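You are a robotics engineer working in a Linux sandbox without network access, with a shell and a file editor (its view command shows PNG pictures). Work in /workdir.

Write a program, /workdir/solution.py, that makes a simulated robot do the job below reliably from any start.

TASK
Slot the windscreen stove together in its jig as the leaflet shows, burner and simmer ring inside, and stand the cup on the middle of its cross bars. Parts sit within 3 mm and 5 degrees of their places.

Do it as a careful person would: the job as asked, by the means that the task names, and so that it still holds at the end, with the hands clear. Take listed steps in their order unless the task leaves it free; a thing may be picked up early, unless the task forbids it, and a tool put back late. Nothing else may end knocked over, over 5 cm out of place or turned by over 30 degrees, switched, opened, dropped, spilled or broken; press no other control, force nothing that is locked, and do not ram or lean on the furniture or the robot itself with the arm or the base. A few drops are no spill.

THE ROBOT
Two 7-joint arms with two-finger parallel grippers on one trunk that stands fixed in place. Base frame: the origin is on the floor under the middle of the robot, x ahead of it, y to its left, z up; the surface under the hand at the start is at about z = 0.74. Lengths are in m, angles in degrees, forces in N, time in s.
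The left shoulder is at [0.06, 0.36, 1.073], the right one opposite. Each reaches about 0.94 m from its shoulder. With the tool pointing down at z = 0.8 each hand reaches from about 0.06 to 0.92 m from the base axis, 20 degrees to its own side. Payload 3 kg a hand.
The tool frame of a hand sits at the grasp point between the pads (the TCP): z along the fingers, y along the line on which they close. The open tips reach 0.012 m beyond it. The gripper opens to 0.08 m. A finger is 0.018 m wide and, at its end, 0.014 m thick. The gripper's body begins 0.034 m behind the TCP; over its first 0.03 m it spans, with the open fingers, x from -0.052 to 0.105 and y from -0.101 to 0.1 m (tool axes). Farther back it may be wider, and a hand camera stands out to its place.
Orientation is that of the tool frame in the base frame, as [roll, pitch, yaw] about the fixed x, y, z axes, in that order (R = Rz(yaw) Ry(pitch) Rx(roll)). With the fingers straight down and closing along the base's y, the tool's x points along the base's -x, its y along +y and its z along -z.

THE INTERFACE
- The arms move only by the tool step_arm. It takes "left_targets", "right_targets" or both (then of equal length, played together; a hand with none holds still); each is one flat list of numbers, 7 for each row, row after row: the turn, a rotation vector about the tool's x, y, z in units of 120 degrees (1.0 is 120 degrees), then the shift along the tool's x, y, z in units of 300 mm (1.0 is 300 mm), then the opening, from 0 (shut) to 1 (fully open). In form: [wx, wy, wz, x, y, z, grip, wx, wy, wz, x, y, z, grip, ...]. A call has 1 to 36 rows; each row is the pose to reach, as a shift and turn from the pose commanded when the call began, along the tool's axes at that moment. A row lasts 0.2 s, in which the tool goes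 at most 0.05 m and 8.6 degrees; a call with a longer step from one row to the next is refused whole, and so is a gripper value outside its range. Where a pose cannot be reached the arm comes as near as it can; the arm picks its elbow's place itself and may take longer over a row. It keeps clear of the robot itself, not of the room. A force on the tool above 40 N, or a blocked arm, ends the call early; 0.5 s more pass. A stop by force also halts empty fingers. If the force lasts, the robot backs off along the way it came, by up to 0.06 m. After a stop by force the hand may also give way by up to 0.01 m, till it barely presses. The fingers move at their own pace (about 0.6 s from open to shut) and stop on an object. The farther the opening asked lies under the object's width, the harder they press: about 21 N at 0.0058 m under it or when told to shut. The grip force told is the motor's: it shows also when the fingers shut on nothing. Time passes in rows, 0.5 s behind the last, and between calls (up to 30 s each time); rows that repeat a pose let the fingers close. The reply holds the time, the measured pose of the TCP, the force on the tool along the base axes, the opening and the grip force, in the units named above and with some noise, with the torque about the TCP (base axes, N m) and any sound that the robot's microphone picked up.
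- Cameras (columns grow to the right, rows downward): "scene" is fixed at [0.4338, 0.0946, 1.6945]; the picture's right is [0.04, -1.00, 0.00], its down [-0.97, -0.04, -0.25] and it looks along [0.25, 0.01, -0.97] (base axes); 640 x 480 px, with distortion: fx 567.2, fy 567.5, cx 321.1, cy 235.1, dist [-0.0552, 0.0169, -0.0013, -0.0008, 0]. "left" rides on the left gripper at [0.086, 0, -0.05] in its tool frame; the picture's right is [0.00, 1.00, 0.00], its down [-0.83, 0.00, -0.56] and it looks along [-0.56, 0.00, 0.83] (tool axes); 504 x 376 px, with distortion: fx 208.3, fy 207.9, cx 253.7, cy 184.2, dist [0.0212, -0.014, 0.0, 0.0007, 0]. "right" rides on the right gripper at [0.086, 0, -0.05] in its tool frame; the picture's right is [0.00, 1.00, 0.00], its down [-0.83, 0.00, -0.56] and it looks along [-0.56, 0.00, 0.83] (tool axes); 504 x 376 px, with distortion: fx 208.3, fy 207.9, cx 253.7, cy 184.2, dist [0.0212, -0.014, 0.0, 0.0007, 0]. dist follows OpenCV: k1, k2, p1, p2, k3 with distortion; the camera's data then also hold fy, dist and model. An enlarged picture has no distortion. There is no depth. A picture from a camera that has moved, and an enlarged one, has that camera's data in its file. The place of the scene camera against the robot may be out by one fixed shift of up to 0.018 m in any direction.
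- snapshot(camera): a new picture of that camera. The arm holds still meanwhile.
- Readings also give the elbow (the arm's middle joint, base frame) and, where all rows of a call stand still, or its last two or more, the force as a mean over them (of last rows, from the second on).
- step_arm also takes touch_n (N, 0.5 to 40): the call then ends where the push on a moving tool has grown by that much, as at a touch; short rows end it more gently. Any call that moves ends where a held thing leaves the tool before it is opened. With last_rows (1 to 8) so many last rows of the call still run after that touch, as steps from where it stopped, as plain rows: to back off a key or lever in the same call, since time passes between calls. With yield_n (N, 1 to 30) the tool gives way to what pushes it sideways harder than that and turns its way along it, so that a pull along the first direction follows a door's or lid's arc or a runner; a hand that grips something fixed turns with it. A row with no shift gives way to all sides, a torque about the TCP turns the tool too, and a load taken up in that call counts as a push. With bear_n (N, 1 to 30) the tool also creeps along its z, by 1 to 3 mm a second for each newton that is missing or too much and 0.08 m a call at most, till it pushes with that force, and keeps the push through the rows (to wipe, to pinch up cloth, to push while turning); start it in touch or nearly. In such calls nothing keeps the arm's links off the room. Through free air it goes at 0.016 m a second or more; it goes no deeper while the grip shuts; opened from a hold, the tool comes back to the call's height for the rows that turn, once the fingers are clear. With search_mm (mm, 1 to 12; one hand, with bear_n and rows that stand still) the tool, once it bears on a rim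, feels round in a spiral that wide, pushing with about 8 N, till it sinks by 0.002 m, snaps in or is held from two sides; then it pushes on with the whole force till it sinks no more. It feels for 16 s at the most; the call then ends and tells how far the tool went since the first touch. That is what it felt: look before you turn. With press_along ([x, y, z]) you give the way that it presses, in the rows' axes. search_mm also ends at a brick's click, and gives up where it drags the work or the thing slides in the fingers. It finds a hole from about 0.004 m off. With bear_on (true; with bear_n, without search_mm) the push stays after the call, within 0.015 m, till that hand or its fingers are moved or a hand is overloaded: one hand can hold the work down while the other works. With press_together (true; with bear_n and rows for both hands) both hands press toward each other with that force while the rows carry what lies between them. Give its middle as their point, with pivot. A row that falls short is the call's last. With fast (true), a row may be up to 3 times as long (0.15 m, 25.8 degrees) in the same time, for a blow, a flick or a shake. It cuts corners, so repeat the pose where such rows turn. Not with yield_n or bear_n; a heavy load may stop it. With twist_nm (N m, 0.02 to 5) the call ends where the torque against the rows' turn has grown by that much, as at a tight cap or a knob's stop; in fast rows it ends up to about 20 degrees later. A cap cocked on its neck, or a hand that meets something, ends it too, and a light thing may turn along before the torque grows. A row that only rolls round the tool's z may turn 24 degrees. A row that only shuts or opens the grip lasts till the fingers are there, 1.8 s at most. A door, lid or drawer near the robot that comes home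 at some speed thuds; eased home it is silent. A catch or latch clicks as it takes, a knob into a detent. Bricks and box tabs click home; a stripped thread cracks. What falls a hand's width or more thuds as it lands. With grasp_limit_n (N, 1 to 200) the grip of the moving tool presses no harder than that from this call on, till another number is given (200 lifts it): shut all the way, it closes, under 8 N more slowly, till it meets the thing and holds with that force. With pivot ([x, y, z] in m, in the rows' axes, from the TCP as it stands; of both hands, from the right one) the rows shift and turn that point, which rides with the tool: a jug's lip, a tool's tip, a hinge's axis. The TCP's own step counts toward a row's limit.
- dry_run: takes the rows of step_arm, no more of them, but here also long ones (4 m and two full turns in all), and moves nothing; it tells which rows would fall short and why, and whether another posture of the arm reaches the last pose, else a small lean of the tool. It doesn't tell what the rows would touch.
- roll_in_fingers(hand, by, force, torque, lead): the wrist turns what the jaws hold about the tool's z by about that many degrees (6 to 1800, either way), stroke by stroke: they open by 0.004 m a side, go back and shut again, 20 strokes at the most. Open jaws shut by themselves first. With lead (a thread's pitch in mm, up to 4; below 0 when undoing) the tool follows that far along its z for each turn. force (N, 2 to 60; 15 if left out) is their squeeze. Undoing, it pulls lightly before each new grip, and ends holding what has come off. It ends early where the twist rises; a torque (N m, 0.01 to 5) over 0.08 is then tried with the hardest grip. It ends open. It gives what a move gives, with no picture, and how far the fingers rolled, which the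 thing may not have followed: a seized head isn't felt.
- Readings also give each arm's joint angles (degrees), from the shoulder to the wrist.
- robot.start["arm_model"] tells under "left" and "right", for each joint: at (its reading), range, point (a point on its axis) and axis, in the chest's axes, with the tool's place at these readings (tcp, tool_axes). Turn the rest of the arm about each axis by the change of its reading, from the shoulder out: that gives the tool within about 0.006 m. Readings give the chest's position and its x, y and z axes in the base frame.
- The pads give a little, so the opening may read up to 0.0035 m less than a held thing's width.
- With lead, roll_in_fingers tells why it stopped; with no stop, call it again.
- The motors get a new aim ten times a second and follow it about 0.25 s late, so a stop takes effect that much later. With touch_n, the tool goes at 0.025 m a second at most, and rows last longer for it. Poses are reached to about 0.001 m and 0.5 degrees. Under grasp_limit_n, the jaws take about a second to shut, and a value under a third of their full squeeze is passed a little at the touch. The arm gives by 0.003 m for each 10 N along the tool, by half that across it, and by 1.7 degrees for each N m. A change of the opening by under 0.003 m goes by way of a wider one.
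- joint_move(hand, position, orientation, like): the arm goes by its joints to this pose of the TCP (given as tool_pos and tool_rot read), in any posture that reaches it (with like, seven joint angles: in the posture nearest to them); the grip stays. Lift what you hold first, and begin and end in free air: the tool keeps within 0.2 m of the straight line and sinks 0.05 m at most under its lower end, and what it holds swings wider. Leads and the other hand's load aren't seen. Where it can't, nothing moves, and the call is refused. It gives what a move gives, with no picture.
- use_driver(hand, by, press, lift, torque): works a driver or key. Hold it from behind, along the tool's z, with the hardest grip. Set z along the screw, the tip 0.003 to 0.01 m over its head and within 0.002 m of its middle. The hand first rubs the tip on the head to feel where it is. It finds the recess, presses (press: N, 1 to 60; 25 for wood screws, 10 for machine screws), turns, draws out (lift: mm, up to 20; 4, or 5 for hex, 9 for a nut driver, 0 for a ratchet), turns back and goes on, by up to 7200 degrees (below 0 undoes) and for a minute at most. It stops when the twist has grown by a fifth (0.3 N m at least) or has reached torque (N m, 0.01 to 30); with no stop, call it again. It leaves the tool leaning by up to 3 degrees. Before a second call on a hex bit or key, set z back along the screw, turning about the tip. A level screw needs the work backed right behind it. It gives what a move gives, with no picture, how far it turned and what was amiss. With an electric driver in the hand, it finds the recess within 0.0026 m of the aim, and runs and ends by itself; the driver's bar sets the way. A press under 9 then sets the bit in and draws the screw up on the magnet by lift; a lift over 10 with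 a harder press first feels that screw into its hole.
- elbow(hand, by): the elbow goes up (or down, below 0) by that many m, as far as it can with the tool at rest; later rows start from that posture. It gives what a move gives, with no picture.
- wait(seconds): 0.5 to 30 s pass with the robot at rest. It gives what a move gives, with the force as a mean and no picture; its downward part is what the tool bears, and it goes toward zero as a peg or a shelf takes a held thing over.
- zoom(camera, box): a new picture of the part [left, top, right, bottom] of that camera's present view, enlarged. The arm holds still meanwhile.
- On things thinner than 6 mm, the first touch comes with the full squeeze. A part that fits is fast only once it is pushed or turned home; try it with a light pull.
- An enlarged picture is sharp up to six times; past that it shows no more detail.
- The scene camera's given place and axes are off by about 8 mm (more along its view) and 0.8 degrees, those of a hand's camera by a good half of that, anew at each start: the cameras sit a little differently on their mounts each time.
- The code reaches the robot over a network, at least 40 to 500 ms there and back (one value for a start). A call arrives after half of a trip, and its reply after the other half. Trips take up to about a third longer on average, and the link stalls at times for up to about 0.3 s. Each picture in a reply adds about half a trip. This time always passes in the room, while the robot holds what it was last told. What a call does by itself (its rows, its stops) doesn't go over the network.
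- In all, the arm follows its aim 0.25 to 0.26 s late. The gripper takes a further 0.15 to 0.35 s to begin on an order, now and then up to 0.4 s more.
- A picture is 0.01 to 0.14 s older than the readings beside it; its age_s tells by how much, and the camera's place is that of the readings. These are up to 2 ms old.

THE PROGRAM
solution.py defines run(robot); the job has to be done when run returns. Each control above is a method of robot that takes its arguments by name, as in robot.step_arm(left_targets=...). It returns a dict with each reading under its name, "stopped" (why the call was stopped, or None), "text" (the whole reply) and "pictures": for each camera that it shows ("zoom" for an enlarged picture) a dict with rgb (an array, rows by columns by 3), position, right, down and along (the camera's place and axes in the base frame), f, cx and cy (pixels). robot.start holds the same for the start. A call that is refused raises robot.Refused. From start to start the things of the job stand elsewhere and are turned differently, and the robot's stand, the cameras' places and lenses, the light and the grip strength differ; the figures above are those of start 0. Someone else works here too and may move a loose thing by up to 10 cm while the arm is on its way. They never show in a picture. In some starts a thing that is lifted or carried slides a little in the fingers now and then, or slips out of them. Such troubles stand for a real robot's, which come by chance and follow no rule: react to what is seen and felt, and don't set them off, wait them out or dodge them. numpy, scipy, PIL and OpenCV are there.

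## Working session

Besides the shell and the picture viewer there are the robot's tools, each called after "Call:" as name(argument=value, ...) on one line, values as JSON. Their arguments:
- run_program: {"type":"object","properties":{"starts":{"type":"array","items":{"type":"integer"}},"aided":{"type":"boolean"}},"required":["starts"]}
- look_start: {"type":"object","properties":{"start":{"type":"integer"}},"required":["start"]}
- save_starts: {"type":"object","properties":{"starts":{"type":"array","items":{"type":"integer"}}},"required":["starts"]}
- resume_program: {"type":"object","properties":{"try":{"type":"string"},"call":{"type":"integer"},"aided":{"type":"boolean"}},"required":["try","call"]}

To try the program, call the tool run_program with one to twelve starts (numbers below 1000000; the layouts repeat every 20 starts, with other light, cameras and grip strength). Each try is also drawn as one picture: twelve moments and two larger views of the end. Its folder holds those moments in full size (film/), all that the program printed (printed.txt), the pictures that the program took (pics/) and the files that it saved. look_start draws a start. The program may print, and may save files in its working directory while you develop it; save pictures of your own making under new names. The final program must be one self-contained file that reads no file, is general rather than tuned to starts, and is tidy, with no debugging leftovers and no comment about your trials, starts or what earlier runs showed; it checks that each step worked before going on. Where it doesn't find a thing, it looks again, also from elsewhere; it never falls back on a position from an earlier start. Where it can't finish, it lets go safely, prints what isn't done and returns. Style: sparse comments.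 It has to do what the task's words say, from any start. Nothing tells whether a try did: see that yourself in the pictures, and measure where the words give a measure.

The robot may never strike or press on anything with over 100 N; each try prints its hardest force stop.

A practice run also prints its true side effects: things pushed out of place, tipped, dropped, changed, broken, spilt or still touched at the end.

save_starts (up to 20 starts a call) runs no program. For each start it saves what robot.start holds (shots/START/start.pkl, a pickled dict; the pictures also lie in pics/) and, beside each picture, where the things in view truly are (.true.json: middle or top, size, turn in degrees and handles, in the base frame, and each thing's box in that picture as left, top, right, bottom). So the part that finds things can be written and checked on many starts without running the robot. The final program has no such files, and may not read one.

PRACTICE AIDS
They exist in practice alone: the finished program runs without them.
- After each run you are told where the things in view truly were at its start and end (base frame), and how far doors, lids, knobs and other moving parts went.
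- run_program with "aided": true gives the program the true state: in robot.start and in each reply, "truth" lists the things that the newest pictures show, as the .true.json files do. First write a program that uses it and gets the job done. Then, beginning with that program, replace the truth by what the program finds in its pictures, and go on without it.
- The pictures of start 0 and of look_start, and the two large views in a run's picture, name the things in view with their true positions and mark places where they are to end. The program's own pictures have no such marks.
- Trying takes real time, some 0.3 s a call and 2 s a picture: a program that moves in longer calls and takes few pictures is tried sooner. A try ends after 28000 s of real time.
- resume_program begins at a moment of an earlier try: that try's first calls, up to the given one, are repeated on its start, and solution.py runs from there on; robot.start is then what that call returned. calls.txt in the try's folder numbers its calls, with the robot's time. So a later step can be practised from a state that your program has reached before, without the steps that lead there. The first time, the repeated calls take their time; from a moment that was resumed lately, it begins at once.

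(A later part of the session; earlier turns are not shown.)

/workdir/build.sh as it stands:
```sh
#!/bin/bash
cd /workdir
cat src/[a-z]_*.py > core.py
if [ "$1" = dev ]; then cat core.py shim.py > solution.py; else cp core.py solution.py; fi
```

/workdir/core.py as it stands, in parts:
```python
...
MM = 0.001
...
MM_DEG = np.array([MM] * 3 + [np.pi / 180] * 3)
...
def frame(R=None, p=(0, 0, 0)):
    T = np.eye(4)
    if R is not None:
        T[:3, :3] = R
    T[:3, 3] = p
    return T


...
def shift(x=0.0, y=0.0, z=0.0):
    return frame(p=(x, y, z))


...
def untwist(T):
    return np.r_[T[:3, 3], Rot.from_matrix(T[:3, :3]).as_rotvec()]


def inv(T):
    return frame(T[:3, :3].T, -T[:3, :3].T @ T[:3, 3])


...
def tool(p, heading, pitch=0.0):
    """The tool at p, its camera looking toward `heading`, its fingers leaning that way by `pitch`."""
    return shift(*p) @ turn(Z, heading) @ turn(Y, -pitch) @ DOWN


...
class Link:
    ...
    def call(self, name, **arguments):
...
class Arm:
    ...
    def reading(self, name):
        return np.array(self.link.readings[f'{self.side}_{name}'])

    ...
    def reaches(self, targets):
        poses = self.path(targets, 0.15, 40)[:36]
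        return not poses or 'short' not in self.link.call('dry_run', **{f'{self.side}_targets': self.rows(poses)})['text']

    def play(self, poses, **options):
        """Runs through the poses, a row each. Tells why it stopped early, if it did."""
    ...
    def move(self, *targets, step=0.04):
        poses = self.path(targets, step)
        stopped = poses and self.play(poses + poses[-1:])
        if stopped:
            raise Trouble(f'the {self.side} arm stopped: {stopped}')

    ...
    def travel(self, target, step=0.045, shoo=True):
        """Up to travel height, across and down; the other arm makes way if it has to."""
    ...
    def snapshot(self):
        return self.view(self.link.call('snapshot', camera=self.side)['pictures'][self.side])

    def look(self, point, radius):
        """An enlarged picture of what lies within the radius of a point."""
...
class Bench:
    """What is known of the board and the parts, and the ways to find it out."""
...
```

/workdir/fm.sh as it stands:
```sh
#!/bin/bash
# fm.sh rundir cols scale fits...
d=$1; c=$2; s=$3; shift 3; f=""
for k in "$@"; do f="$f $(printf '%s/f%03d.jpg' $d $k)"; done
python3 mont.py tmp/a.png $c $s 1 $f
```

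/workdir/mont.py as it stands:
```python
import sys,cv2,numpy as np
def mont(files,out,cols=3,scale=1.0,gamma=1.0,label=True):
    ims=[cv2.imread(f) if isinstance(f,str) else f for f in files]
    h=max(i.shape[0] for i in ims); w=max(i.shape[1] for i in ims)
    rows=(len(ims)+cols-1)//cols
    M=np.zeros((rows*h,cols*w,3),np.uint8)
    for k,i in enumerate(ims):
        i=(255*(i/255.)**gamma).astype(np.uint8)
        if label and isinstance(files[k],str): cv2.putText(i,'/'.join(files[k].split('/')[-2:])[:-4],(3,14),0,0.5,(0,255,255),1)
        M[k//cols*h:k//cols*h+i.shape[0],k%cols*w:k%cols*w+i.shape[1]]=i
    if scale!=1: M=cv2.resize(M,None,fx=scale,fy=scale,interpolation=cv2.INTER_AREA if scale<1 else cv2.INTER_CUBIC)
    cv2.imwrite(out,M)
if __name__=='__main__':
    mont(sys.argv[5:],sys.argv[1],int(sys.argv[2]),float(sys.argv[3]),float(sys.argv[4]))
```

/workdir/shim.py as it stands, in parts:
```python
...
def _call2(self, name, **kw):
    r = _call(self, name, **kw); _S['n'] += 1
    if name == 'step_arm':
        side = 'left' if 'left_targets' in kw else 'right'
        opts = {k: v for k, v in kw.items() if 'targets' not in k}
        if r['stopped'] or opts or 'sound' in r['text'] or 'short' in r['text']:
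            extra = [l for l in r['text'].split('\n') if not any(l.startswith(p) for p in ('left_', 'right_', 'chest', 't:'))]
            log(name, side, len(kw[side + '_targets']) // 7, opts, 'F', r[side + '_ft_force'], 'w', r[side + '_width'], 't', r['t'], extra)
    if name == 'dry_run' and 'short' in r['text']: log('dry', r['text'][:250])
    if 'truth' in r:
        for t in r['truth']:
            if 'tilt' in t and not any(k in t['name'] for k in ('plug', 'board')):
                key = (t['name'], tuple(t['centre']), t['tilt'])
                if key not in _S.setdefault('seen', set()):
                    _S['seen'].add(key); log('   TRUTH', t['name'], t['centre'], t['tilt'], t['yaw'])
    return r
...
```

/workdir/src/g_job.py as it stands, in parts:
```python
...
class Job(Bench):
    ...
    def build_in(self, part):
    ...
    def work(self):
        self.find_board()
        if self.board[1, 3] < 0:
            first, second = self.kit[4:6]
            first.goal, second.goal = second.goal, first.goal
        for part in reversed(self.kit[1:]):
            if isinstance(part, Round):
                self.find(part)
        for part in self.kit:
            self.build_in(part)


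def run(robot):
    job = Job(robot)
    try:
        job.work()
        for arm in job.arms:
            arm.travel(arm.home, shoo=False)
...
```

View /workdir/tmp/a.png

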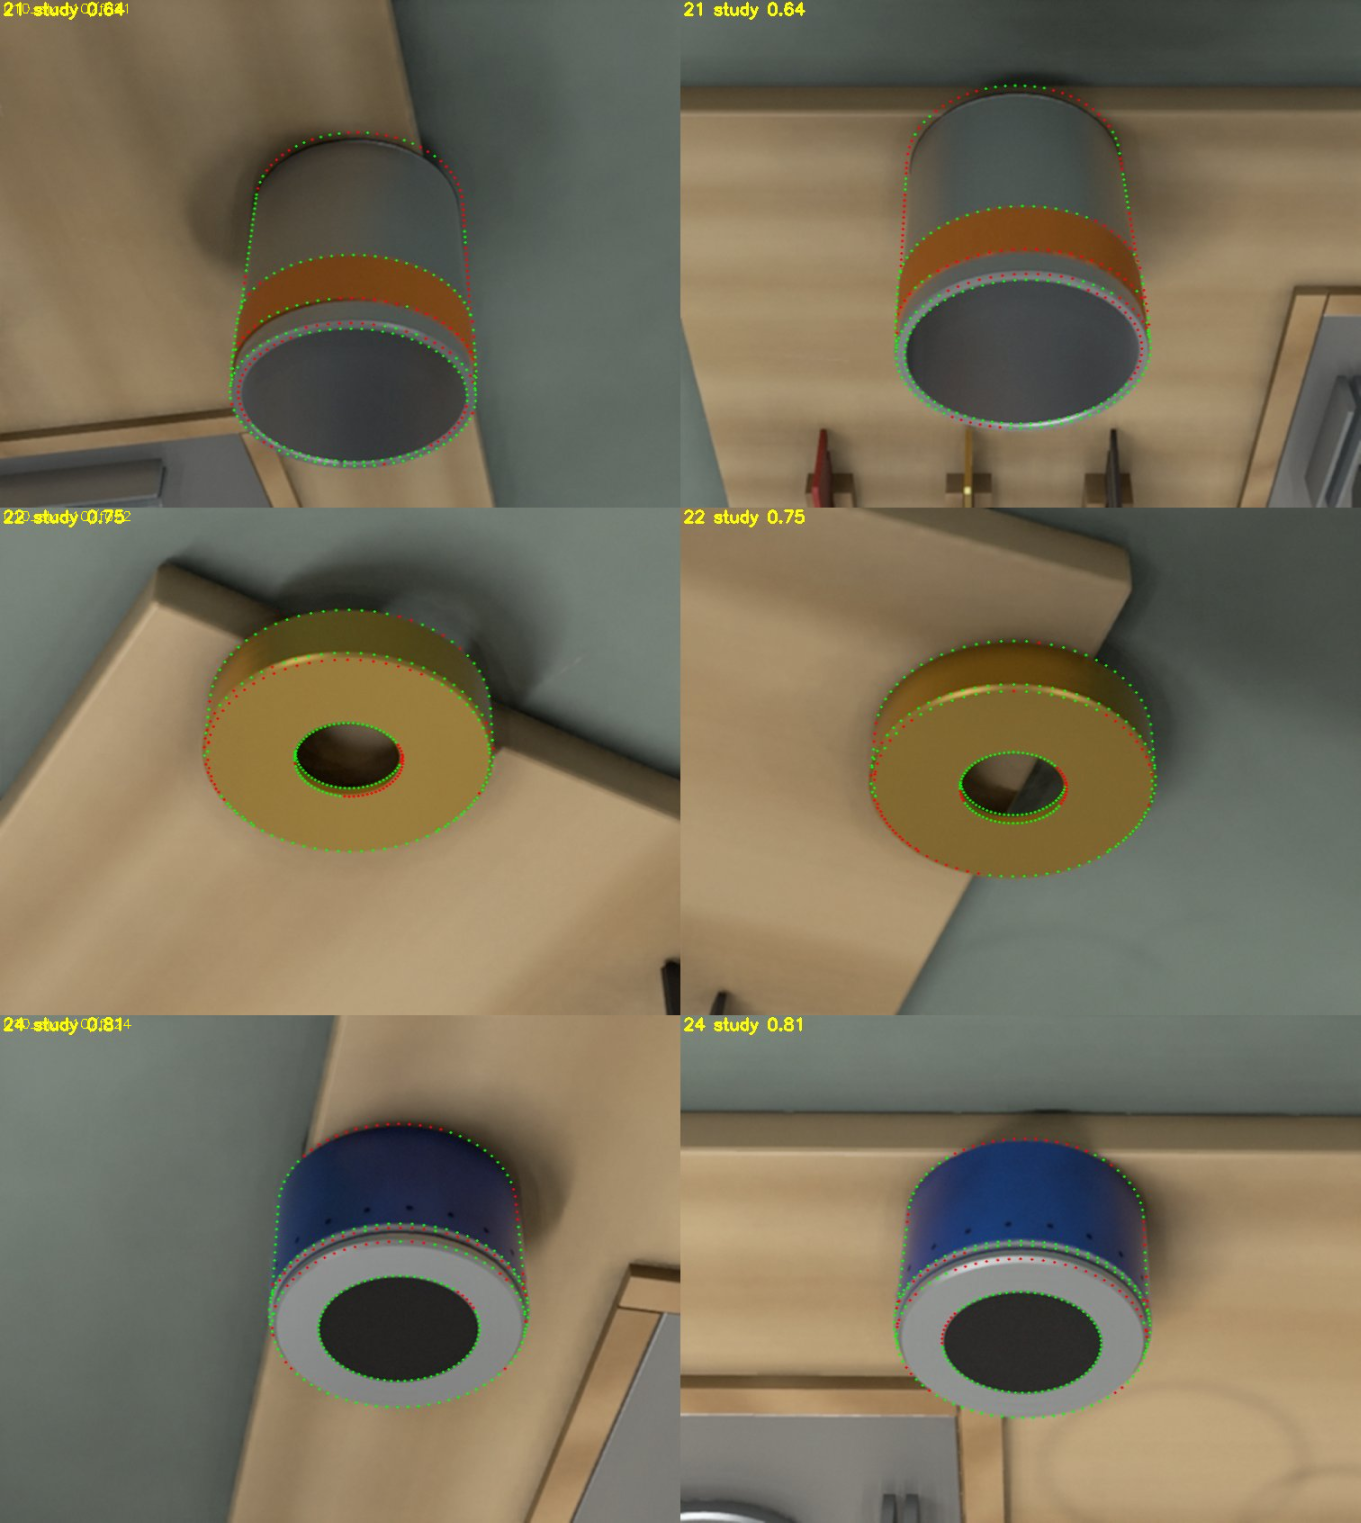

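```bash
cd /workdir && python3 - <<'EOF'
s=open('/workdir/src/g_job.py').read()
s=s.replace("""        for part in self.kit:
            self.build_in(part)
""","""        for part in self.kit:
            for tries_left in (2, 1, 0):
                try:
                    self.build_in(part)
                    break
                except Trouble as trouble:
                    if not tries_left or any(arm.opening == 0 for arm in self.arms):
                        raise
""")
open('/workdir/src/g_job.py','w').write(s)
s=open('/workdir/shim.py').read()
s=s.replace("for p in ('left_', 'right_', 'chest', 't:')","for p in ('left_', 'right_', 'chest', 't:', 'left joints', 'right joints')")
s=s.replace("not any(k in t['name'] for k in ('plug', 'board'))","any(k in t['name'] for k in ('burner', 'ring', 'wall', 'bar', 'cup', 'floor')) and _S['n'] > 1")
s=s.replace("            if 'tilt' in t and","            if 'tilt' in t and _S['n'] == 1: _S.setdefault('seen', set()).add((t['name'], tuple(t['centre']), t['tilt']))\n            if 'tilt' in t and")
open('/workdir/shim.py','w').write(s)
EOF
./build.sh dev
```

```text
(no output)
```

Call:
run_program(starts=[10], aided=true)

```text
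start 10: the program ran to its end; ended at 411 s after 281 calls; force stops 0; side effects: ss front is still touched; picture: runs/011_start10/film.png
truly, at the start (base frame, m): blue jet burner middle [0.525, 0.116, 0.767], turned 150.0 degrees; brass simmer ring middle [0.55, 0.293, 0.758], turned -76.0 degrees; silver side wall middle [0.705, 0.161, 0.784], turned 0.0 degrees; silver side wall middle [0.705, 0.211, 0.784], turned 0.0 degrees; black end wall middle [0.705, 0.259, 0.784], turned 0.0 degrees; black end wall middle [0.705, -0.081, 0.784], turned 0.0 degrees; brass cross bar middle [0.705, -0.13, 0.764], turned 0.0 degrees; red cross bar middle [0.705, -0.18, 0.764], turned 0.0 degrees; orange banded cup middle [0.526, -0.116, 0.783], turned -115.0 degrees; stove floor plate middle [0.645, 0.04, 0.76], turned -90.0 degrees; slot stove project board middle [0.645, 0.04, 0.752], turned -90.0 degrees; red lead middle [0.584, 0.46, 0.743]; red plug middle [0.702, 0.43, 0.746], turned -90.0 degrees
truly, at the end (base frame, m): blue jet burner middle [0.645, 0.041, 0.77], turned 165.0 degrees; brass simmer ring middle [0.644, 0.041, 0.781], turned -89.0 degrees; silver side wall middle [0.645, -0.006, 0.787], turned -1.0 degrees; silver side wall middle [0.645, 0.086, 0.787], turned -1.0 degrees; black end wall middle [0.691, 0.039, 0.787], turned -90.0 degrees; black end wall middle [0.599, 0.038, 0.855], turned 90.0 degrees; brass cross bar middle [0.705, -0.13, 0.764], turned 0.0 degrees; red cross bar middle [0.705, -0.18, 0.764], turned 0.0 degrees; orange banded cup middle [0.526, -0.116, 0.783], turned -115.0 degrees; stove floor plate middle [0.645, 0.04, 0.76], turned -90.0 degrees; slot stove project board middle [0.645, 0.04,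 0.752], turned -90.0 degrees; windscreen stove leaflet middle [0.914, 0.037, 0.873], turned -92.0 degrees; red lead middle [0.584, 0.46, 0.743]; red plug middle [0.702, 0.43, 0.746], turned -90.0 degrees; red plug middle [0.702, 0.49, 0.746], turned -90.0 degrees
the second end wall is not in the fingers as it should be
```

```bash
cd /workdir; tail -n +8 runs/011_start10/log.txt | cut -c1-190
```

```text
[ 30] build_in burner
[ 30]  find burner
[ 35]   fit24 study 0.80 0.81/277 0.72/279 d [1.88 0.38 -0.34 0.71 0.61 0.00] at [-120.21 76.14 -0.34 0.71 0.61 0.00]
[ 36]  choose -> left h-75/-60 pitch 0 tip [0.00 0.00 -14.00]
[ 36]  pick burner
[ 38]   step_arm left 23 {'touch_n': 6} F [-0.4, 0.0, 0.8] w 0.0639 t 74.9 []
[ 39]   fit25 pick 0.83 0.81/266 d [0.32 -0.52 0.04 -0.12 -0.39 0.00] at [-119.89 75.62 -0.31 0.60 0.22 -0.00]
[ 43]   settle 4 [-0.12 -0.01 0.24 -0.01 0.32 -0.16] bias [-0.85 -1.54 0.23 0.25 0.41 0.12]
[ 44]   step_arm left 12 {'touch_n': 6} F [-0.5, 0.7, -0.5] w 0.0639 t 82.2 []
[ 48]   settle 4 [-0.42 -0.23 0.14 -0.21 -0.08 -0.06] bias [-0.56 -1.31 0.06 -0.09 0.22 0.05]
[ 49]   holding -> True 47.9 42.7
[ 50]      TRUTH blue jet burner [0.525, 0.117, 0.787] 0 150.0
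[ 50]  put burner
[ 51]      TRUTH blue jet burner [0.645, 0.043, 0.915] 1 165.0
[ 52]      TRUTH blue jet burner [0.646, 0.044, 0.915] 1 165.0
[ 53]      TRUTH blue jet burner [0.646, 0.043, 0.793] 1 165.0
[ 55]   fit26 measure 0.71 0.79/258 0.58/136 d [-0.09 -0.04 -0.70 -0.35 -0.31 -0.00] at [1.18 2.25 26.52 -0.44 -0.44 14.90]
[ 55]   holding -> True 47.6 42.4
[ 56]      TRUTH blue jet burner [0.646, 0.042, 0.778] 1 165.0
[ 57]      TRUTH blue jet burner [0.644, 0.04, 0.778] 0 165.0
[ 58]      TRUTH blue jet burner [0.644, 0.04, 0.777] 0 165.0
[ 59]      TRUTH blue jet burner [0.645, 0.041, 0.777] 1 165.0
[ 60]      TRUTH blue jet burner [0.644, 0.04, 0.778] 1 165.0
[ 60]   settle 5 [-0.07 -0.44 -0.62 -0.34 -0.17 0.10] bias [-0.88 -2.01 0.40 -0.26 0.07 0.09]
[ 62]   fit27 measure 0.71 0.76/252 0.60/132 d [-0.00 -0.02 -0.01 -0.00 -0.00 -0.00] at [-0.19 -0.28 11.83 -0.03 -0.38 14.90]
[ 62]   holding -> True 47.6 42.6
[ 66]      TRUTH blue jet burner [0.646, 0.04, 0.778] 0 165.0
[ 67]   settle 5 [0.36 -0.21 -0.23 0.16 -0.27 0.10] bias [-0.20 -2.02 0.21 0.08 -0.05 0.19]
[ 68]   step_arm left 15 {'touch_n': 6} F [-0.3, 0.5, 0.8] w 0.0477 t 112.2 ["stopped in row 15 (left hand): the force on the tool changed by as much as was asked; the commanded pose now lie
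[ 68]      TRUTH blue jet burner [0.645, 0.041, 0.77] 0 165.0
[ 68]   lower -> gap 0.73 off [-0.09 0.02 0.73 -0.21 0.11 -0.10]
[ 73]  fit28 inspect 0.74 0.77/262 0.68/248 d [-0.34 0.07 -0.81 0.51 1.92 0.00] at [-0.96 -0.02 2.63 0.03 2.06 14.89]
[ 73]  inspect -> True
[ 73] build_in simmer ring
[ 73]  find simmer ring
[ 77]   fit29 study 0.76 0.69/280 0.81/281 d [0.40 -0.02 0.06 -0.15 -0.22 0.00] at [-95.21 252.98 0.18 -0.05 0.38 0.00]
[ 77]   fit30 study 0.75 0.68/280 0.80/281 d [0.96 -1.22 0.18 -0.04 0.39 0.00] at [-95.21 252.97 0.18 -0.04 0.39 0.00]
[ 77]   fit31 study 0.29 0.27/297 0.29/277 d [1.00 -1.22 -0.69 2.44 -9.00 0.00] at [-94.19 250.39 -0.11 -23.89 -8.83 2.07]
[ 78]  choose -> left h-60/-75 pitch 0 tip [0.00 0.00 -9.50]
[ 78]  pick simmer ring
[ 80]   step_arm left 27 {'touch_n': 6} F [-0.5, 1.1, -0.2] w 0.0697 t 138.3 []
[ 81]   fit32 pick 0.73 0.71/273 d [0.27 -0.08 0.26 0.32 0.04 0.00] at [-94.94 252.90 0.44 0.27 0.42 -0.00]
[ 84]   settle 3 [0.14 -0.35 -0.15 -0.15 0.12 -0.15] bias [1.01 -1.84 1.75 0.37 0.14 -0.04]
[ 85]   step_arm left 10 {'touch_n': 6} F [0.0, 0.5, 0.1] w 0.0697 t 144.2 []
[ 87]   settle 2 [-0.40 -0.19 0.05 -0.16 -0.18 -0.15] bias [0.31 -1.64 1.75 0.18 -0.09 0.27]
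[ 88]   holding -> True 52.9 43.3
[ 89]      TRUTH brass simmer ring [0.549, 0.293, 0.778] 0 -76.0
[ 89]  put simmer ring
[ 91]      TRUTH brass simmer ring [0.646, 0.042, 0.92] 0 -88.0
[ 93]      TRUTH brass simmer ring [0.647, 0.041, 0.813] 0 -88.0
[ 95]   fit33 measure 0.67 0.81/260 0.48/190 d [-0.80 -0.09 0.41 -0.09 -0.27 -0.00] at [2.18 -0.64 55.12 -0.15 -0.22 -14.80]
[ 95]   holding -> True 52.7 41.4
[ 96]      TRUTH brass simmer ring [0.647, 0.042, 0.798] 0 -88.0
[ 97]      TRUTH brass simmer ring [0.644, 0.041, 0.796] 0 -89.0
[100]      TRUTH brass simmer ring [0.645, 0.041, 0.795] 0 -88.0
[100]   settle 5 [0.08 0.47 0.18 -0.05 0.08 -0.40] bias [-0.95 -1.43 2.16 0.29 -0.01 -0.10]
[102]      TRUTH brass simmer ring [0.645, 0.041, 0.796] 0 -88.0
[102]   fit34 measure 0.69 0.78/257 0.53/186 d [0.07 -0.02 -0.06 -0.02 0.15 -0.00] at [0.50 0.42 37.58 0.23 0.02 -14.60]
[102]   holding -> True 52.7 41.4
[104]      TRUTH brass simmer ring [0.646, 0.041, 0.796] 1 -89.0
[105]      TRUTH brass simmer ring [0.645, 0.04, 0.796] 1 -89.0
[106]      TRUTH brass simmer ring [0.646, 0.04, 0.796] 0 -88.0
[107]   settle 5 [0.01 -0.62 -0.18 -0.07 0.22 0.20] bias [0.41 -2.62 2.70 0.28 0.20 0.22]
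[108]   step_arm left 21 {'touch_n': 6} F [0.4, 1.0, 0.6] w 0.0527 t 175.8 ["stopped in row 21 (left hand): the force on the tool changed by as much as was asked; the commanded pose now lies
[108]      TRUTH brass simmer ring [0.644, 0.041, 0.78] 0 -89.0
[108]   lower -> gap -0.32 off [-0.56 -0.24 -0.32 0.23 0.05 -0.20]
[109]      TRUTH brass simmer ring [0.644, 0.041, 0.781] 0 -89.0
[113]  fit35 inspect 0.65 0.54/256 0.74/242 d [-0.63 0.70 -0.31 -0.73 -0.40 0.00] at [-0.90 0.76 22.08 -0.54 -0.28 -15.20]
[113]  inspect -> True
[113] build_in first side wall
[113]  find first side wall
[118]   fit36 study 0.92 0.91/441 0.94/236 d [-0.06 0.06 -0.58 -2.19 -0.00 -0.14] at [59.94 120.06 -0.58 -2.19 -0.00 -0.14]
[119]  dry left hand would fall short: row 3, 4, 5, 6, 7, 8, 9 (row 3: the arm would meet the other arm; short by 0.105 m and 4.0 degrees; another posture of the arm reaches the last pose)
[120]  dry left hand would fall short: row 3, 4, 5, 6, 7, 8, 9 (row 3: the arm would meet the other arm; short by 0.093 m and 5.0 degrees; another posture of the arm reaches the last pose)
[121]  dry left hand would fall short: row 3, 4, 5, 6, 7, 8, 9 (row 3: the arm would meet the other arm; short by 0.104 m and 5.0 degrees; no clear posture reaches the last pose from here; i
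[122]  dry left hand would fall short: row 3, 4, 5, 6, 7, 8, 9 (row 3: the arm would meet the other arm; short by 0.095 m and 5.0 degrees; another posture of the arm reaches the last pose)
[123]  dry left hand would fall short: row 3, 4, 5, 6, 7, 8, 9 (row 3: the arm would meet the other arm; short by 0.106 m and 4.0 degrees; another posture of the arm reaches the last pose)
[124]  dry left hand would fall short: row 2, 3, 4, 5, 6, 7, 8 (row 2: the arm would meet the other arm; short by 0.063 m and 3.0 degrees; another posture of the arm reaches the last pose)
[125]  dry left hand would fall short: row 3, 4, 5, 6, 7, 8, 9 (row 3: the arm would meet the other arm; short by 0.105 m and 4.0 degrees; another posture of the arm reaches the last pose)
[126]  dry left hand would fall short: row 2, 3, 4, 5, 6, 7, 8 (row 2: the arm would meet the other arm; short by 0.05 m and 2.0 degrees; another posture of the arm reaches the last pose)
[127]  dry left hand would fall short: row 3, 4, 5, 6, 7, 8, 9 (row 3: the arm would meet the other arm; short by 0.107 m and 5.0 degrees; another posture of the arm reaches the last pose)
[128]  dry left hand would fall short: row 3, 4, 5, 6, 7, 8, 9 (row 3: the arm would meet the other arm; short by 0.102 m and 5.0 degrees; no clear posture reaches the last pose from here; i
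[129]  dry left hand would fall short: row 3, 4, 5, 6, 7, 8, 9 (row 3: the arm would meet the other arm; short by 0.093 m and 5.0 degrees; another posture of the arm reaches the last pose)
[130]  dry left hand would fall short: row 3, 4, 5, 6, 7, 8, 9 (row 3: the arm would meet the other arm; short by 0.104 m and 5.0 degrees; no clear posture reaches the last pose from here; i
[130]  choose -> None
[130]  TROUBLE there is no way to take the first side wall
[130] build_in first side wall
[130]  find first side wall
[135]   fit37 study 0.83 0.83/429 0.82/425 d [-0.23 -0.31 0.42 -0.05 0.13 0.03] at [59.70 119.76 -0.14 -2.24 0.13 -0.11]
[136]  choose -> left h-0/-0 pitch 0 tip [0.00 0.00 -18.00]
[136]  pick first side wall
[138]   step_arm left 16 {'touch_n': 6} F [-0.4, 0.4, -1.2] w 0.0183 t 211.1 []
[139]   fit38 pick 0.78 0.77/374 d [0.23 0.10 0.39 0.11 -0.05 0.07] at [59.93 119.87 0.24 -2.14 0.08 -0.05]
[143]   settle 4 [0.40 0.03 0.45 -0.21 -0.34 0.04] bias [-0.12 0.68 0.88 -0.34 -0.23 -0.11]
[144]   step_arm left 13 {'touch_n': 6} F [0.5, 0.4, -0.1] w 0.0183 t 218.7 []
[145]   settle 1 [-0.39 0.29 0.06 0.09 0.06 0.03] bias [-1.32 0.39 0.73 -0.13 0.11 -0.16]
[146]   holding -> True 1.6 42.8
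[147]      TRUTH silver side wall [0.705, 0.161, 0.805] 2 0.0
[147]  put first side wall
[148]      TRUTH silver side wall [0.645, -0.007, 0.902] 1 0.0
[150]      TRUTH silver side wall [0.643, -0.007, 0.821] 1 0.0
[152]   fit39 measure 0.88 0.79/345 0.93/369 d [-0.03 0.22 -0.15 0.14 -0.10 0.04] at [-1.92 -47.78 37.33 -0.58 -0.07 0.14]
[152]   holding -> True 1.6 42.5
[153]      TRUTH silver side wall [0.644, -0.007, 0.807] 0 0.0
[154]      TRUTH silver side wall [0.645, -0.006, 0.807] 0 0.0
[155]      TRUTH silver side wall [0.645, -0.005, 0.806] 0 0.0
[157]   settle 5 [-0.21 -0.21 -0.23 -0.12 -0.27 -0.14] bias [-0.55 0.74 1.39 -0.43 -0.13 0.06]
[159]   fit40 measure 0.83 0.76/339 0.87/362 d [0.04 -0.03 0.29 0.08 0.08 0.03] at [0.37 -46.19 22.14 0.03 -0.19 0.11]
[159]   holding -> True 1.6 42.7
[160]      TRUTH silver side wall [0.645, -0.006, 0.806] 0 0.0
[161]      TRUTH silver side wall [0.645, -0.006, 0.806] 1 0.0
[164]      TRUTH silver side wall [0.645, -0.005, 0.807] 0 0.0
[164]   settle 5 [0.42 0.37 -0.13 -0.03 -0.19 -0.11] bias [-0.33 1.08 1.25 -0.20 -0.07 0.01]
[165]   step_arm left 23 {'touch_n': 6} F [0.4, 1.1, 4.8] w 0.0016 t 245.9 []
[165]      TRUTH silver side wall [0.645, -0.006, 0.787] 0 0.0
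[165]   lower -> gap 0.04 off [-0.43 0.10 0.04 0.03 0.11 0.11]
[166]      TRUTH silver side wall [0.645, -0.007, 0.787] 2 0.0
[170]  fit41 inspect 0.86 0.79/381 0.91/418 d [0.01 -0.81 -0.05 1.88 -0.05 -0.10] at [-0.39 -45.67 2.71 1.92 0.07 0.01]
[170]  inspect -> True
[170] build_in second side wall
[170]  find second side wall
[174]   fit42 study 0.81 0.79/368 0.82/409 d [-0.17 -0.42 -0.06 -2.28 0.05 -0.14] at [59.83 169.58 -0.06 -2.28 0.05 -0.14]
[175]  choose -> left h-0/-0 pitch 0 tip [0.00 0.00 -18.00]
[175]  pick second side wall
[177]   step_arm left 16 {'touch_n': 6} F [0.6, -0.4, 0.1] w 0.0178 t 264.4 []
[178]   fit43 pick 0.84 0.83/374 d [0.02 0.38 0.14 0.20 0.00 0.09] at [59.85 169.97 0.06 -2.08 0.05 -0.06]
[181]   settle 3 [0.25 0.13 -0.26 -0.05 -0.06 0.11] bias [-0.34 1.01 0.52 -0.06 -0.11 0.09]
[182]   step_arm left 13 {'touch_n': 6} F [0.0, 0.9, -0.5] w 0.0178 t 271.0 []
[186]   settle 4 [-0.20 -0.80 -0.69 -0.05 -0.06 0.11] bias [-1.35 -0.20 0.65 -0.17 -0.37 0.19]
[187]   holding -> True 1.6 42.9
[188]      TRUTH silver side wall [0.706, 0.21, 0.804] 2 0.0
[188]  put second side wall
[190]      TRUTH silver side wall [0.644, 0.086, 0.902] 0 0.0
[191]      TRUTH silver side wall [0.645, 0.086, 0.902] 0 0.0
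[192]      TRUTH silver side wall [0.644, 0.085, 0.823] 0 0.0
[194]   fit44 measure 0.83 0.83/333 0.84/366 d [-0.46 -0.16 0.13 -0.18 -0.03 0.10] at [-0.76 45.22 39.42 0.10 0.01 -0.04]
[194]   holding -> True 1.6 43.4
[195]      TRUTH silver side wall [0.644, 0.086, 0.808] 0 0.0
[196]      TRUTH silver side wall [0.644, 0.086, 0.806] 0 0.0
[197]      TRUTH silver side wall [0.645, 0.087, 0.807] 0 0.0
[199]      TRUTH silver side wall [0.645, 0.085, 0.806] 0 0.0
[199]   settle 5 [-0.06 -0.90 -0.12 0.20 -0.09 0.44] bias [-1.37 0.11 1.97 0.10 -0.15 0.33]
[201]   fit45 measure 0.85 0.75/333 0.90/360 d [0.20 0.03 0.01 0.01 0.03 0.01] at [-0.09 44.91 22.31 -0.21 -0.06 -0.45]
[201]   holding -> True 1.6 43.0
[203]      TRUTH silver side wall [0.645, 0.086, 0.806] 0 0.0
[205]      TRUTH silver side wall [0.645, 0.087, 0.806] 0 0.0
[206]   settle 5 [0.04 0.12 0.49 -0.19 -0.16 0.25] bias [-0.64 1.04 1.49 -0.33 -0.22 0.33]
[207]   step_arm left 23 {'touch_n': 6} F [0.5, 0.0, 0.3] w 0.0016 t 303.1 ["stopped in row 23 (left hand): the force on the tool changed by as much as was asked; the commanded pose now lies
[207]      TRUTH brass simmer ring [0.644, 0.042, 0.781] 0 -89.0
[207]      TRUTH silver side wall [0.645, -0.006, 0.787] 2 0.0
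[207]      TRUTH silver side wall [0.645, 0.086, 0.787] 0 0.0
[207]   lower -> gap 0.21 off [-0.18 0.32 0.21 0.29 -0.06 -0.25]
[208]      TRUTH silver side wall [0.644, 0.086, 0.787] 2 0.0
[212]  fit46 inspect 0.82 0.77/390 0.84/427 d [-0.04 -0.92 -0.08 1.54 0.07 0.18] at [-0.26 46.26 2.84 1.83 0.01 -0.07]
[212]  inspect -> True
[212] build_in first end wall
[212]  find first end wall
[216]   fit47 study 0.85 0.90/349 0.78/411 d [-0.25 -0.23 -0.73 1.92 0.11 -0.08] at [59.75 219.77 -0.73 1.92 0.11 -0.08]
[217]  choose -> left h-0/-90 pitch 0 tip [0.00 0.00 -18.00]
[217]  pick first end wall
[219]   step_arm left 17 {'touch_n': 6} F [0.7, 0.9, 0.0] w 0.0176 t 322.4 []
[220]   fit48 pick 0.83 0.82/404 d [0.56 0.16 0.17 -0.19 0.00 0.01] at [60.31 219.93 -0.56 1.73 0.12 -0.07]
[224]   settle 4 [-0.09 -0.02 -0.08 0.05 -0.23 0.06] bias [1.09 1.41 1.65 0.00 0.24 -0.25]
[225]   step_arm left 13 {'touch_n': 6} F [0.3, 0.2, 0.2] w 0.0176 t 329.9 []
[229]   settle 4 [0.32 -0.48 -0.97 -0.15 0.47 0.08] bias [1.50 -0.09 0.31 -0.00 0.45 -0.00]
[230]   holding -> True 1.6 43.0
[231]      TRUTH black end wall [0.705, 0.258, 0.805] 2 0.0
[231]  put first end wall
[233]      TRUTH black end wall [0.691, 0.038, 0.903] 1 -90.0
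[234]      TRUTH black end wall [0.691, 0.038, 0.903] 0 -90.0
[235]      TRUTH black end wall [0.691, 0.036, 0.872] 0 -90.0
[237]   fit49 measure 0.76 0.81/328 0.74/412 d [0.10 0.10 -0.57 -0.29 -0.09 0.15] at [46.86 -4.37 88.31 0.53 -0.34 -90.22]
[237]   holding -> True 1.6 42.7
[238]      TRUTH black end wall [0.691, 0.036, 0.857] 0 -90.0
[239]      TRUTH black end wall [0.691, 0.039, 0.856] 0 -90.0
[240]      TRUTH black end wall [0.69, 0.039, 0.856] 0 -90.0
[241]      TRUTH black end wall [0.691, 0.038, 0.855] 0 -90.0
[242]   settle 5 [0.47 -0.19 -0.60 -0.25 0.12 -0.19] bias [1.52 -1.33 1.44 0.02 0.03 0.04]
[244]   fit50 measure 0.82 0.80/329 0.81/402 d [-0.13 -0.05 0.41 0.05 0.07 0.01] at [45.66 -1.23 71.90 0.30 -0.01 -89.83]
[244]   holding -> True 1.6 43.4
[249]      TRUTH black end wall [0.69, 0.037, 0.856] 1 -90.0
[249]   settle 5 [-1.26 -0.35 0.29 -0.00 -0.52 0.33] bias [0.14 -0.67 1.12 0.23 -0.40 0.23]
[250]   step_arm left 22 {'touch_n': 6} F [-0.2, 1.1, 0.0] w 0.0016 t 363.1 []
[250]      TRUTH silver side wall [0.644, -0.006, 0.787] 2 0.0
[250]      TRUTH black end wall [0.69, 0.038, 0.822] 1 -90.0
[251]   step_arm left 22 {'touch_n': 6} F [-1.5, -1.3, 3.5] w 0.0016 t 368.1 []
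[251]      TRUTH black end wall [0.691, 0.039, 0.787] 0 -90.0
[251]   lower -> gap -0.00 off [1.48 0.07 -0.00 0.00 -0.22 -0.33]
[256]  fit51 inspect 0.87 0.94/273 0.82/253 d [-0.32 0.16 -0.27 -0.36 -0.00 0.04] at [46.03 -1.16 2.43 -0.45 0.11 -90.29]
[256]  inspect -> True
[256] build_in second end wall
[256]  find second end wall
[261]   fit52 study 0.86 0.86/384 0.84/411 d [0.26 -0.11 -0.47 1.73 0.10 -0.05] at [60.26 -120.11 -0.47 1.73 0.10 -0.05]
[262]  choose -> right h-0/90 pitch 0 tip [0.00 0.00 -18.00]
[262]  pick second end wall
[264]   step_arm right 17 {'touch_n': 6} F [-0.5, -0.6, 0.0] w 0.0184 t 388.9 []
[265]   fit53 pick 0.92 0.93/373 d [0.36 0.35 0.05 0.04 -0.13 -0.00] at [60.62 -119.76 -0.41 1.78 -0.03 -0.06]
[269]   settle 4 [0.88 -0.75 -0.19 0.26 -0.02 0.30] bias [0.78 0.79 1.52 0.05 -0.15 0.21]
[270]   step_arm right 13 {'touch_n': 6} F [0.1, 0.1, 1.2] w 0.0184 t 396.4 []
[274]   settle 4 [-0.29 0.99 -0.52 0.06 -0.41 -0.32] bias [0.38 1.11 0.94 0.00 -0.17 -0.18]
[275]      TRUTH black end wall [0.705, -0.08, 0.784] 2 0.0
[275]   holding -> True 1.6 43.3
[276]      TRUTH black end wall [0.705, -0.081, 0.787] 3 0.0
[276]  put second end wall
[277]      TRUTH black end wall [0.598, 0.039, 0.885] 0 90.0
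[278]      TRUTH black end wall [0.599, 0.039, 0.885] 0 90.0
[279]      TRUTH black end wall [0.599, 0.038, 0.855] 0 90.0
[281]   fit54 measure 0.37 0.27/352 0.45/332 d [-0.75 0.92 1.18 -0.76 -0.12 -0.13] at [-46.93 -2.20 86.05 0.54 0.41 90.37]
[281]   TROUBLE the second end wall is not in the fingers as it should be
[281] END real 640 sim 410.8 ['second end wall', 'brass cross bar', 'red cross bar', 'cup']
```

```bash
cd /workdir && ./fm.sh runs/011_start10 1 0.8 49 53 54; sed -n 262,282p runs/011_start10/calls.txt; grep -m1 "stopped in row" runs/011_start10/log.txt
```

```text
262 383.5 s dry_run
263 384.9 s step_arm
264 388.9 s step_arm
265 389.0 s zoom
266 390.2 s step_arm
267 391.2 s step_arm
268 392.2 s step_arm
269 393.2 s step_arm
270 396.4 s step_arm
271 397.4 s step_arm
272 398.4 s step_arm
273 399.5 s step_arm
274 400.5 s step_arm
275 401.9 s step_arm
276 403.5 s step_arm
277 407.5 s step_arm
278 409.6 s step_arm
279 410.8 s step_arm
280 410.9 s zoom
281 411.1 s zoom
[ 68]   step_arm left 15 {'touch_n': 6} F [-0.3, 0.5, 0.8] w 0.0477 t 112.2 ["stopped in row 15 (left hand): the force on the tool changed by as much as was asked; the commanded pose now lies on the row's line, as far along as the tool got"]
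```

View /workdir/tmp/a.png

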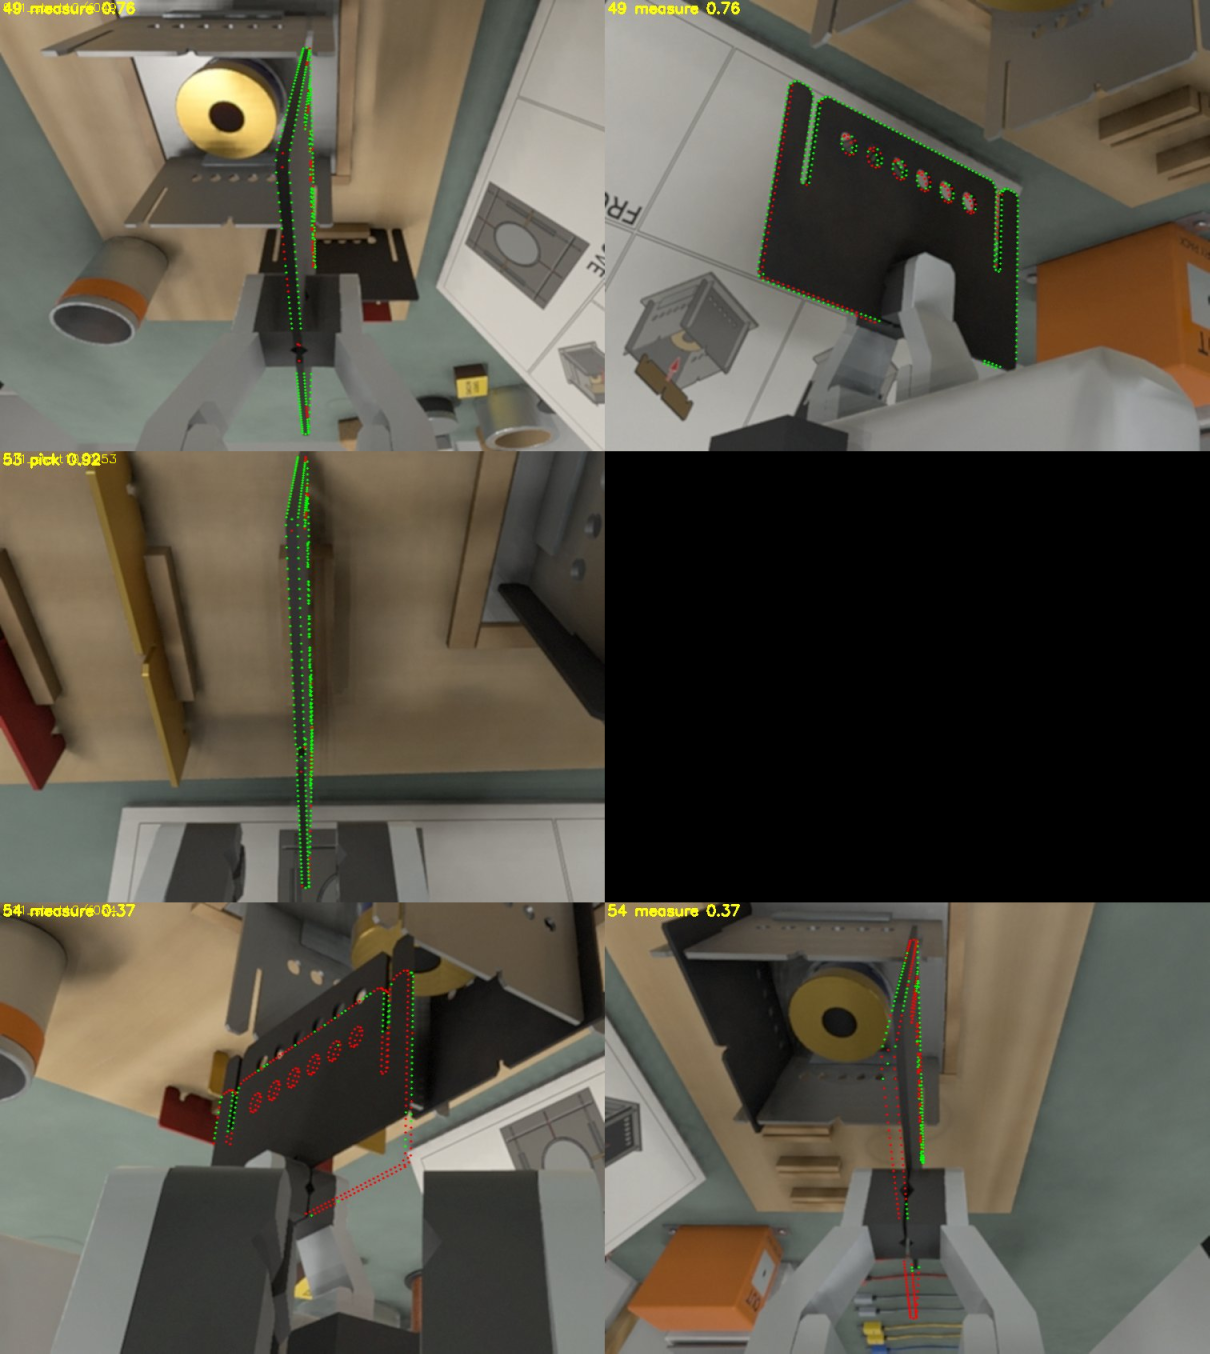

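```bash
cd /workdir && cat > exp1.py <<'EOF'

import time
def run(robot):
    b = Bench(robot); L, R = b.arms
    def f(v): return ' '.join(f'{x:6.2f}' for x in v)
    out = open('log.txt','w')
    def show(tag, t0):
        e = R.pose @ inv(R.aim)
        print(f'{tag:12s}', f(np.r_[(R.pose-R.aim)[:3,3], untwist(e)[3:]] / MM_DEG), '|', R.reading('ft_force'), b.link.readings['t'], round(time.time()-t0,2), file=out)
    t0=time.time(); L.travel(L.home); show('L home',t0)
    t0=time.time(); R.travel(tool((0.66,0.0,0.93),60,5)); show('travel',t0)
    t0=time.time(); R.move(tool((0.66,0.0,0.86),60,5)); show('down',t0)
    for i in range(3):
        t0=time.time(); b.link.call('wait',seconds=1); show('wait',t0)
    for i in range(4):
        t0=time.time(); R.play([R.aim]*2); show('same',t0)
    t0=time.time(); R.play([R.aim]*10); show('same10',t0)
    for ax,name in ((X,'x'),(Y,'y'),(Z,'z')):
        for d in (.4,.4,.4,.4,-.4,-.4,-.4,-.4):
            t0=time.time(); R.play([frame(p=ax*d*MM)@R.aim]*2); show(f'{name}{d:+}',t0)
    for i in range(8):
        t0=time.time(); R.play([shift(z=-MM*k)@R.aim for k in (1,2,3,4)],touch_n=6); show('z-4 touch',t0)
    for i in range(3):
        t0=time.time(); R.move(shift(z=.032)@R.aim,step=.01); show('up',t0)
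        t0=time.time(); R.move(shift(z=-.032)@R.aim,step=.004); show('down',t0)
    t0=time.time(); R.look(np.array([.7,.05,.76]),.05); show('zoom',t0)
    t0=time.time(); R.look(np.array([.7,.05,.76]),.15); show('zoom',t0)
    t0=time.time(); R.snapshot(); show('snap',t0)
    t0=time.time(); R.reaches([R.home]); show('dry',t0)
EOF
cat core.py exp1.py > solution.py
```

```text
(no output)
```

Call:
run_program(starts=[10,10])

```text
start 10: the program ran to its end; ended at 66 s after 53 calls; force stops 0; side effects: none; picture: runs/012_start10/film.png
truly, at the start (base frame, m): blue jet burner middle [0.525, 0.116, 0.767], turned 150.0 degrees; brass simmer ring middle [0.55, 0.293, 0.758], turned -76.0 degrees; silver side wall middle [0.705, 0.161, 0.784], turned 0.0 degrees; silver side wall middle [0.705, 0.211, 0.784], turned 0.0 degrees; black end wall middle [0.705, 0.259, 0.784], turned 0.0 degrees; black end wall middle [0.705, -0.081, 0.784], turned 0.0 degrees; brass cross bar middle [0.705, -0.13, 0.764], turned 0.0 degrees; red cross bar middle [0.705, -0.18, 0.764], turned 0.0 degrees; orange banded cup middle [0.526, -0.116, 0.783], turned -115.0 degrees; stove floor plate middle [0.645, 0.04, 0.76], turned -90.0 degrees; slot stove project board middle [0.645, 0.04, 0.752], turned -90.0 degrees; red lead middle [0.584, 0.46, 0.743]; red plug middle [0.702, 0.43, 0.746], turned -90.0 degrees
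truly, at the end (base frame, m): blue jet burner middle [0.525, 0.116, 0.767], turned 150.0 degrees; brass simmer ring middle [0.55, 0.293, 0.758], turned -76.0 degrees; silver side wall middle [0.705, 0.161, 0.784], turned 0.0 degrees; silver side wall middle [0.705, 0.211, 0.784], turned 0.0 degrees; black end wall middle [0.705, 0.259, 0.784], turned 0.0 degrees; black end wall middle [0.705, -0.081, 0.784], turned 0.0 degrees; brass cross bar middle [0.705, -0.13, 0.764], turned 0.0 degrees; red cross bar middle [0.705, -0.18, 0.764], turned 0.0 degrees; orange banded cup middle [0.526, -0.116, 0.783], turned -115.0 degrees; stove floor plate middle [0.645, 0.04, 0.76], turned -90.0 degrees; slot stove project board middle [0.645, 0.04, 0.752], turned -90.0 degrees; windscreen stove leaflet middle [0.914, 0.037, 0.873], turned -92.0 degrees; red lead middle [0.584, 0.46, 0.743]; grey lead middle [0.584, 0.6, 0.742]; red plug middle [0.702, 0.43, 0.746], turned -90.0 degrees; yellow match box middle [0.895, -0.375, 0.748], turned -75.0 degrees
```

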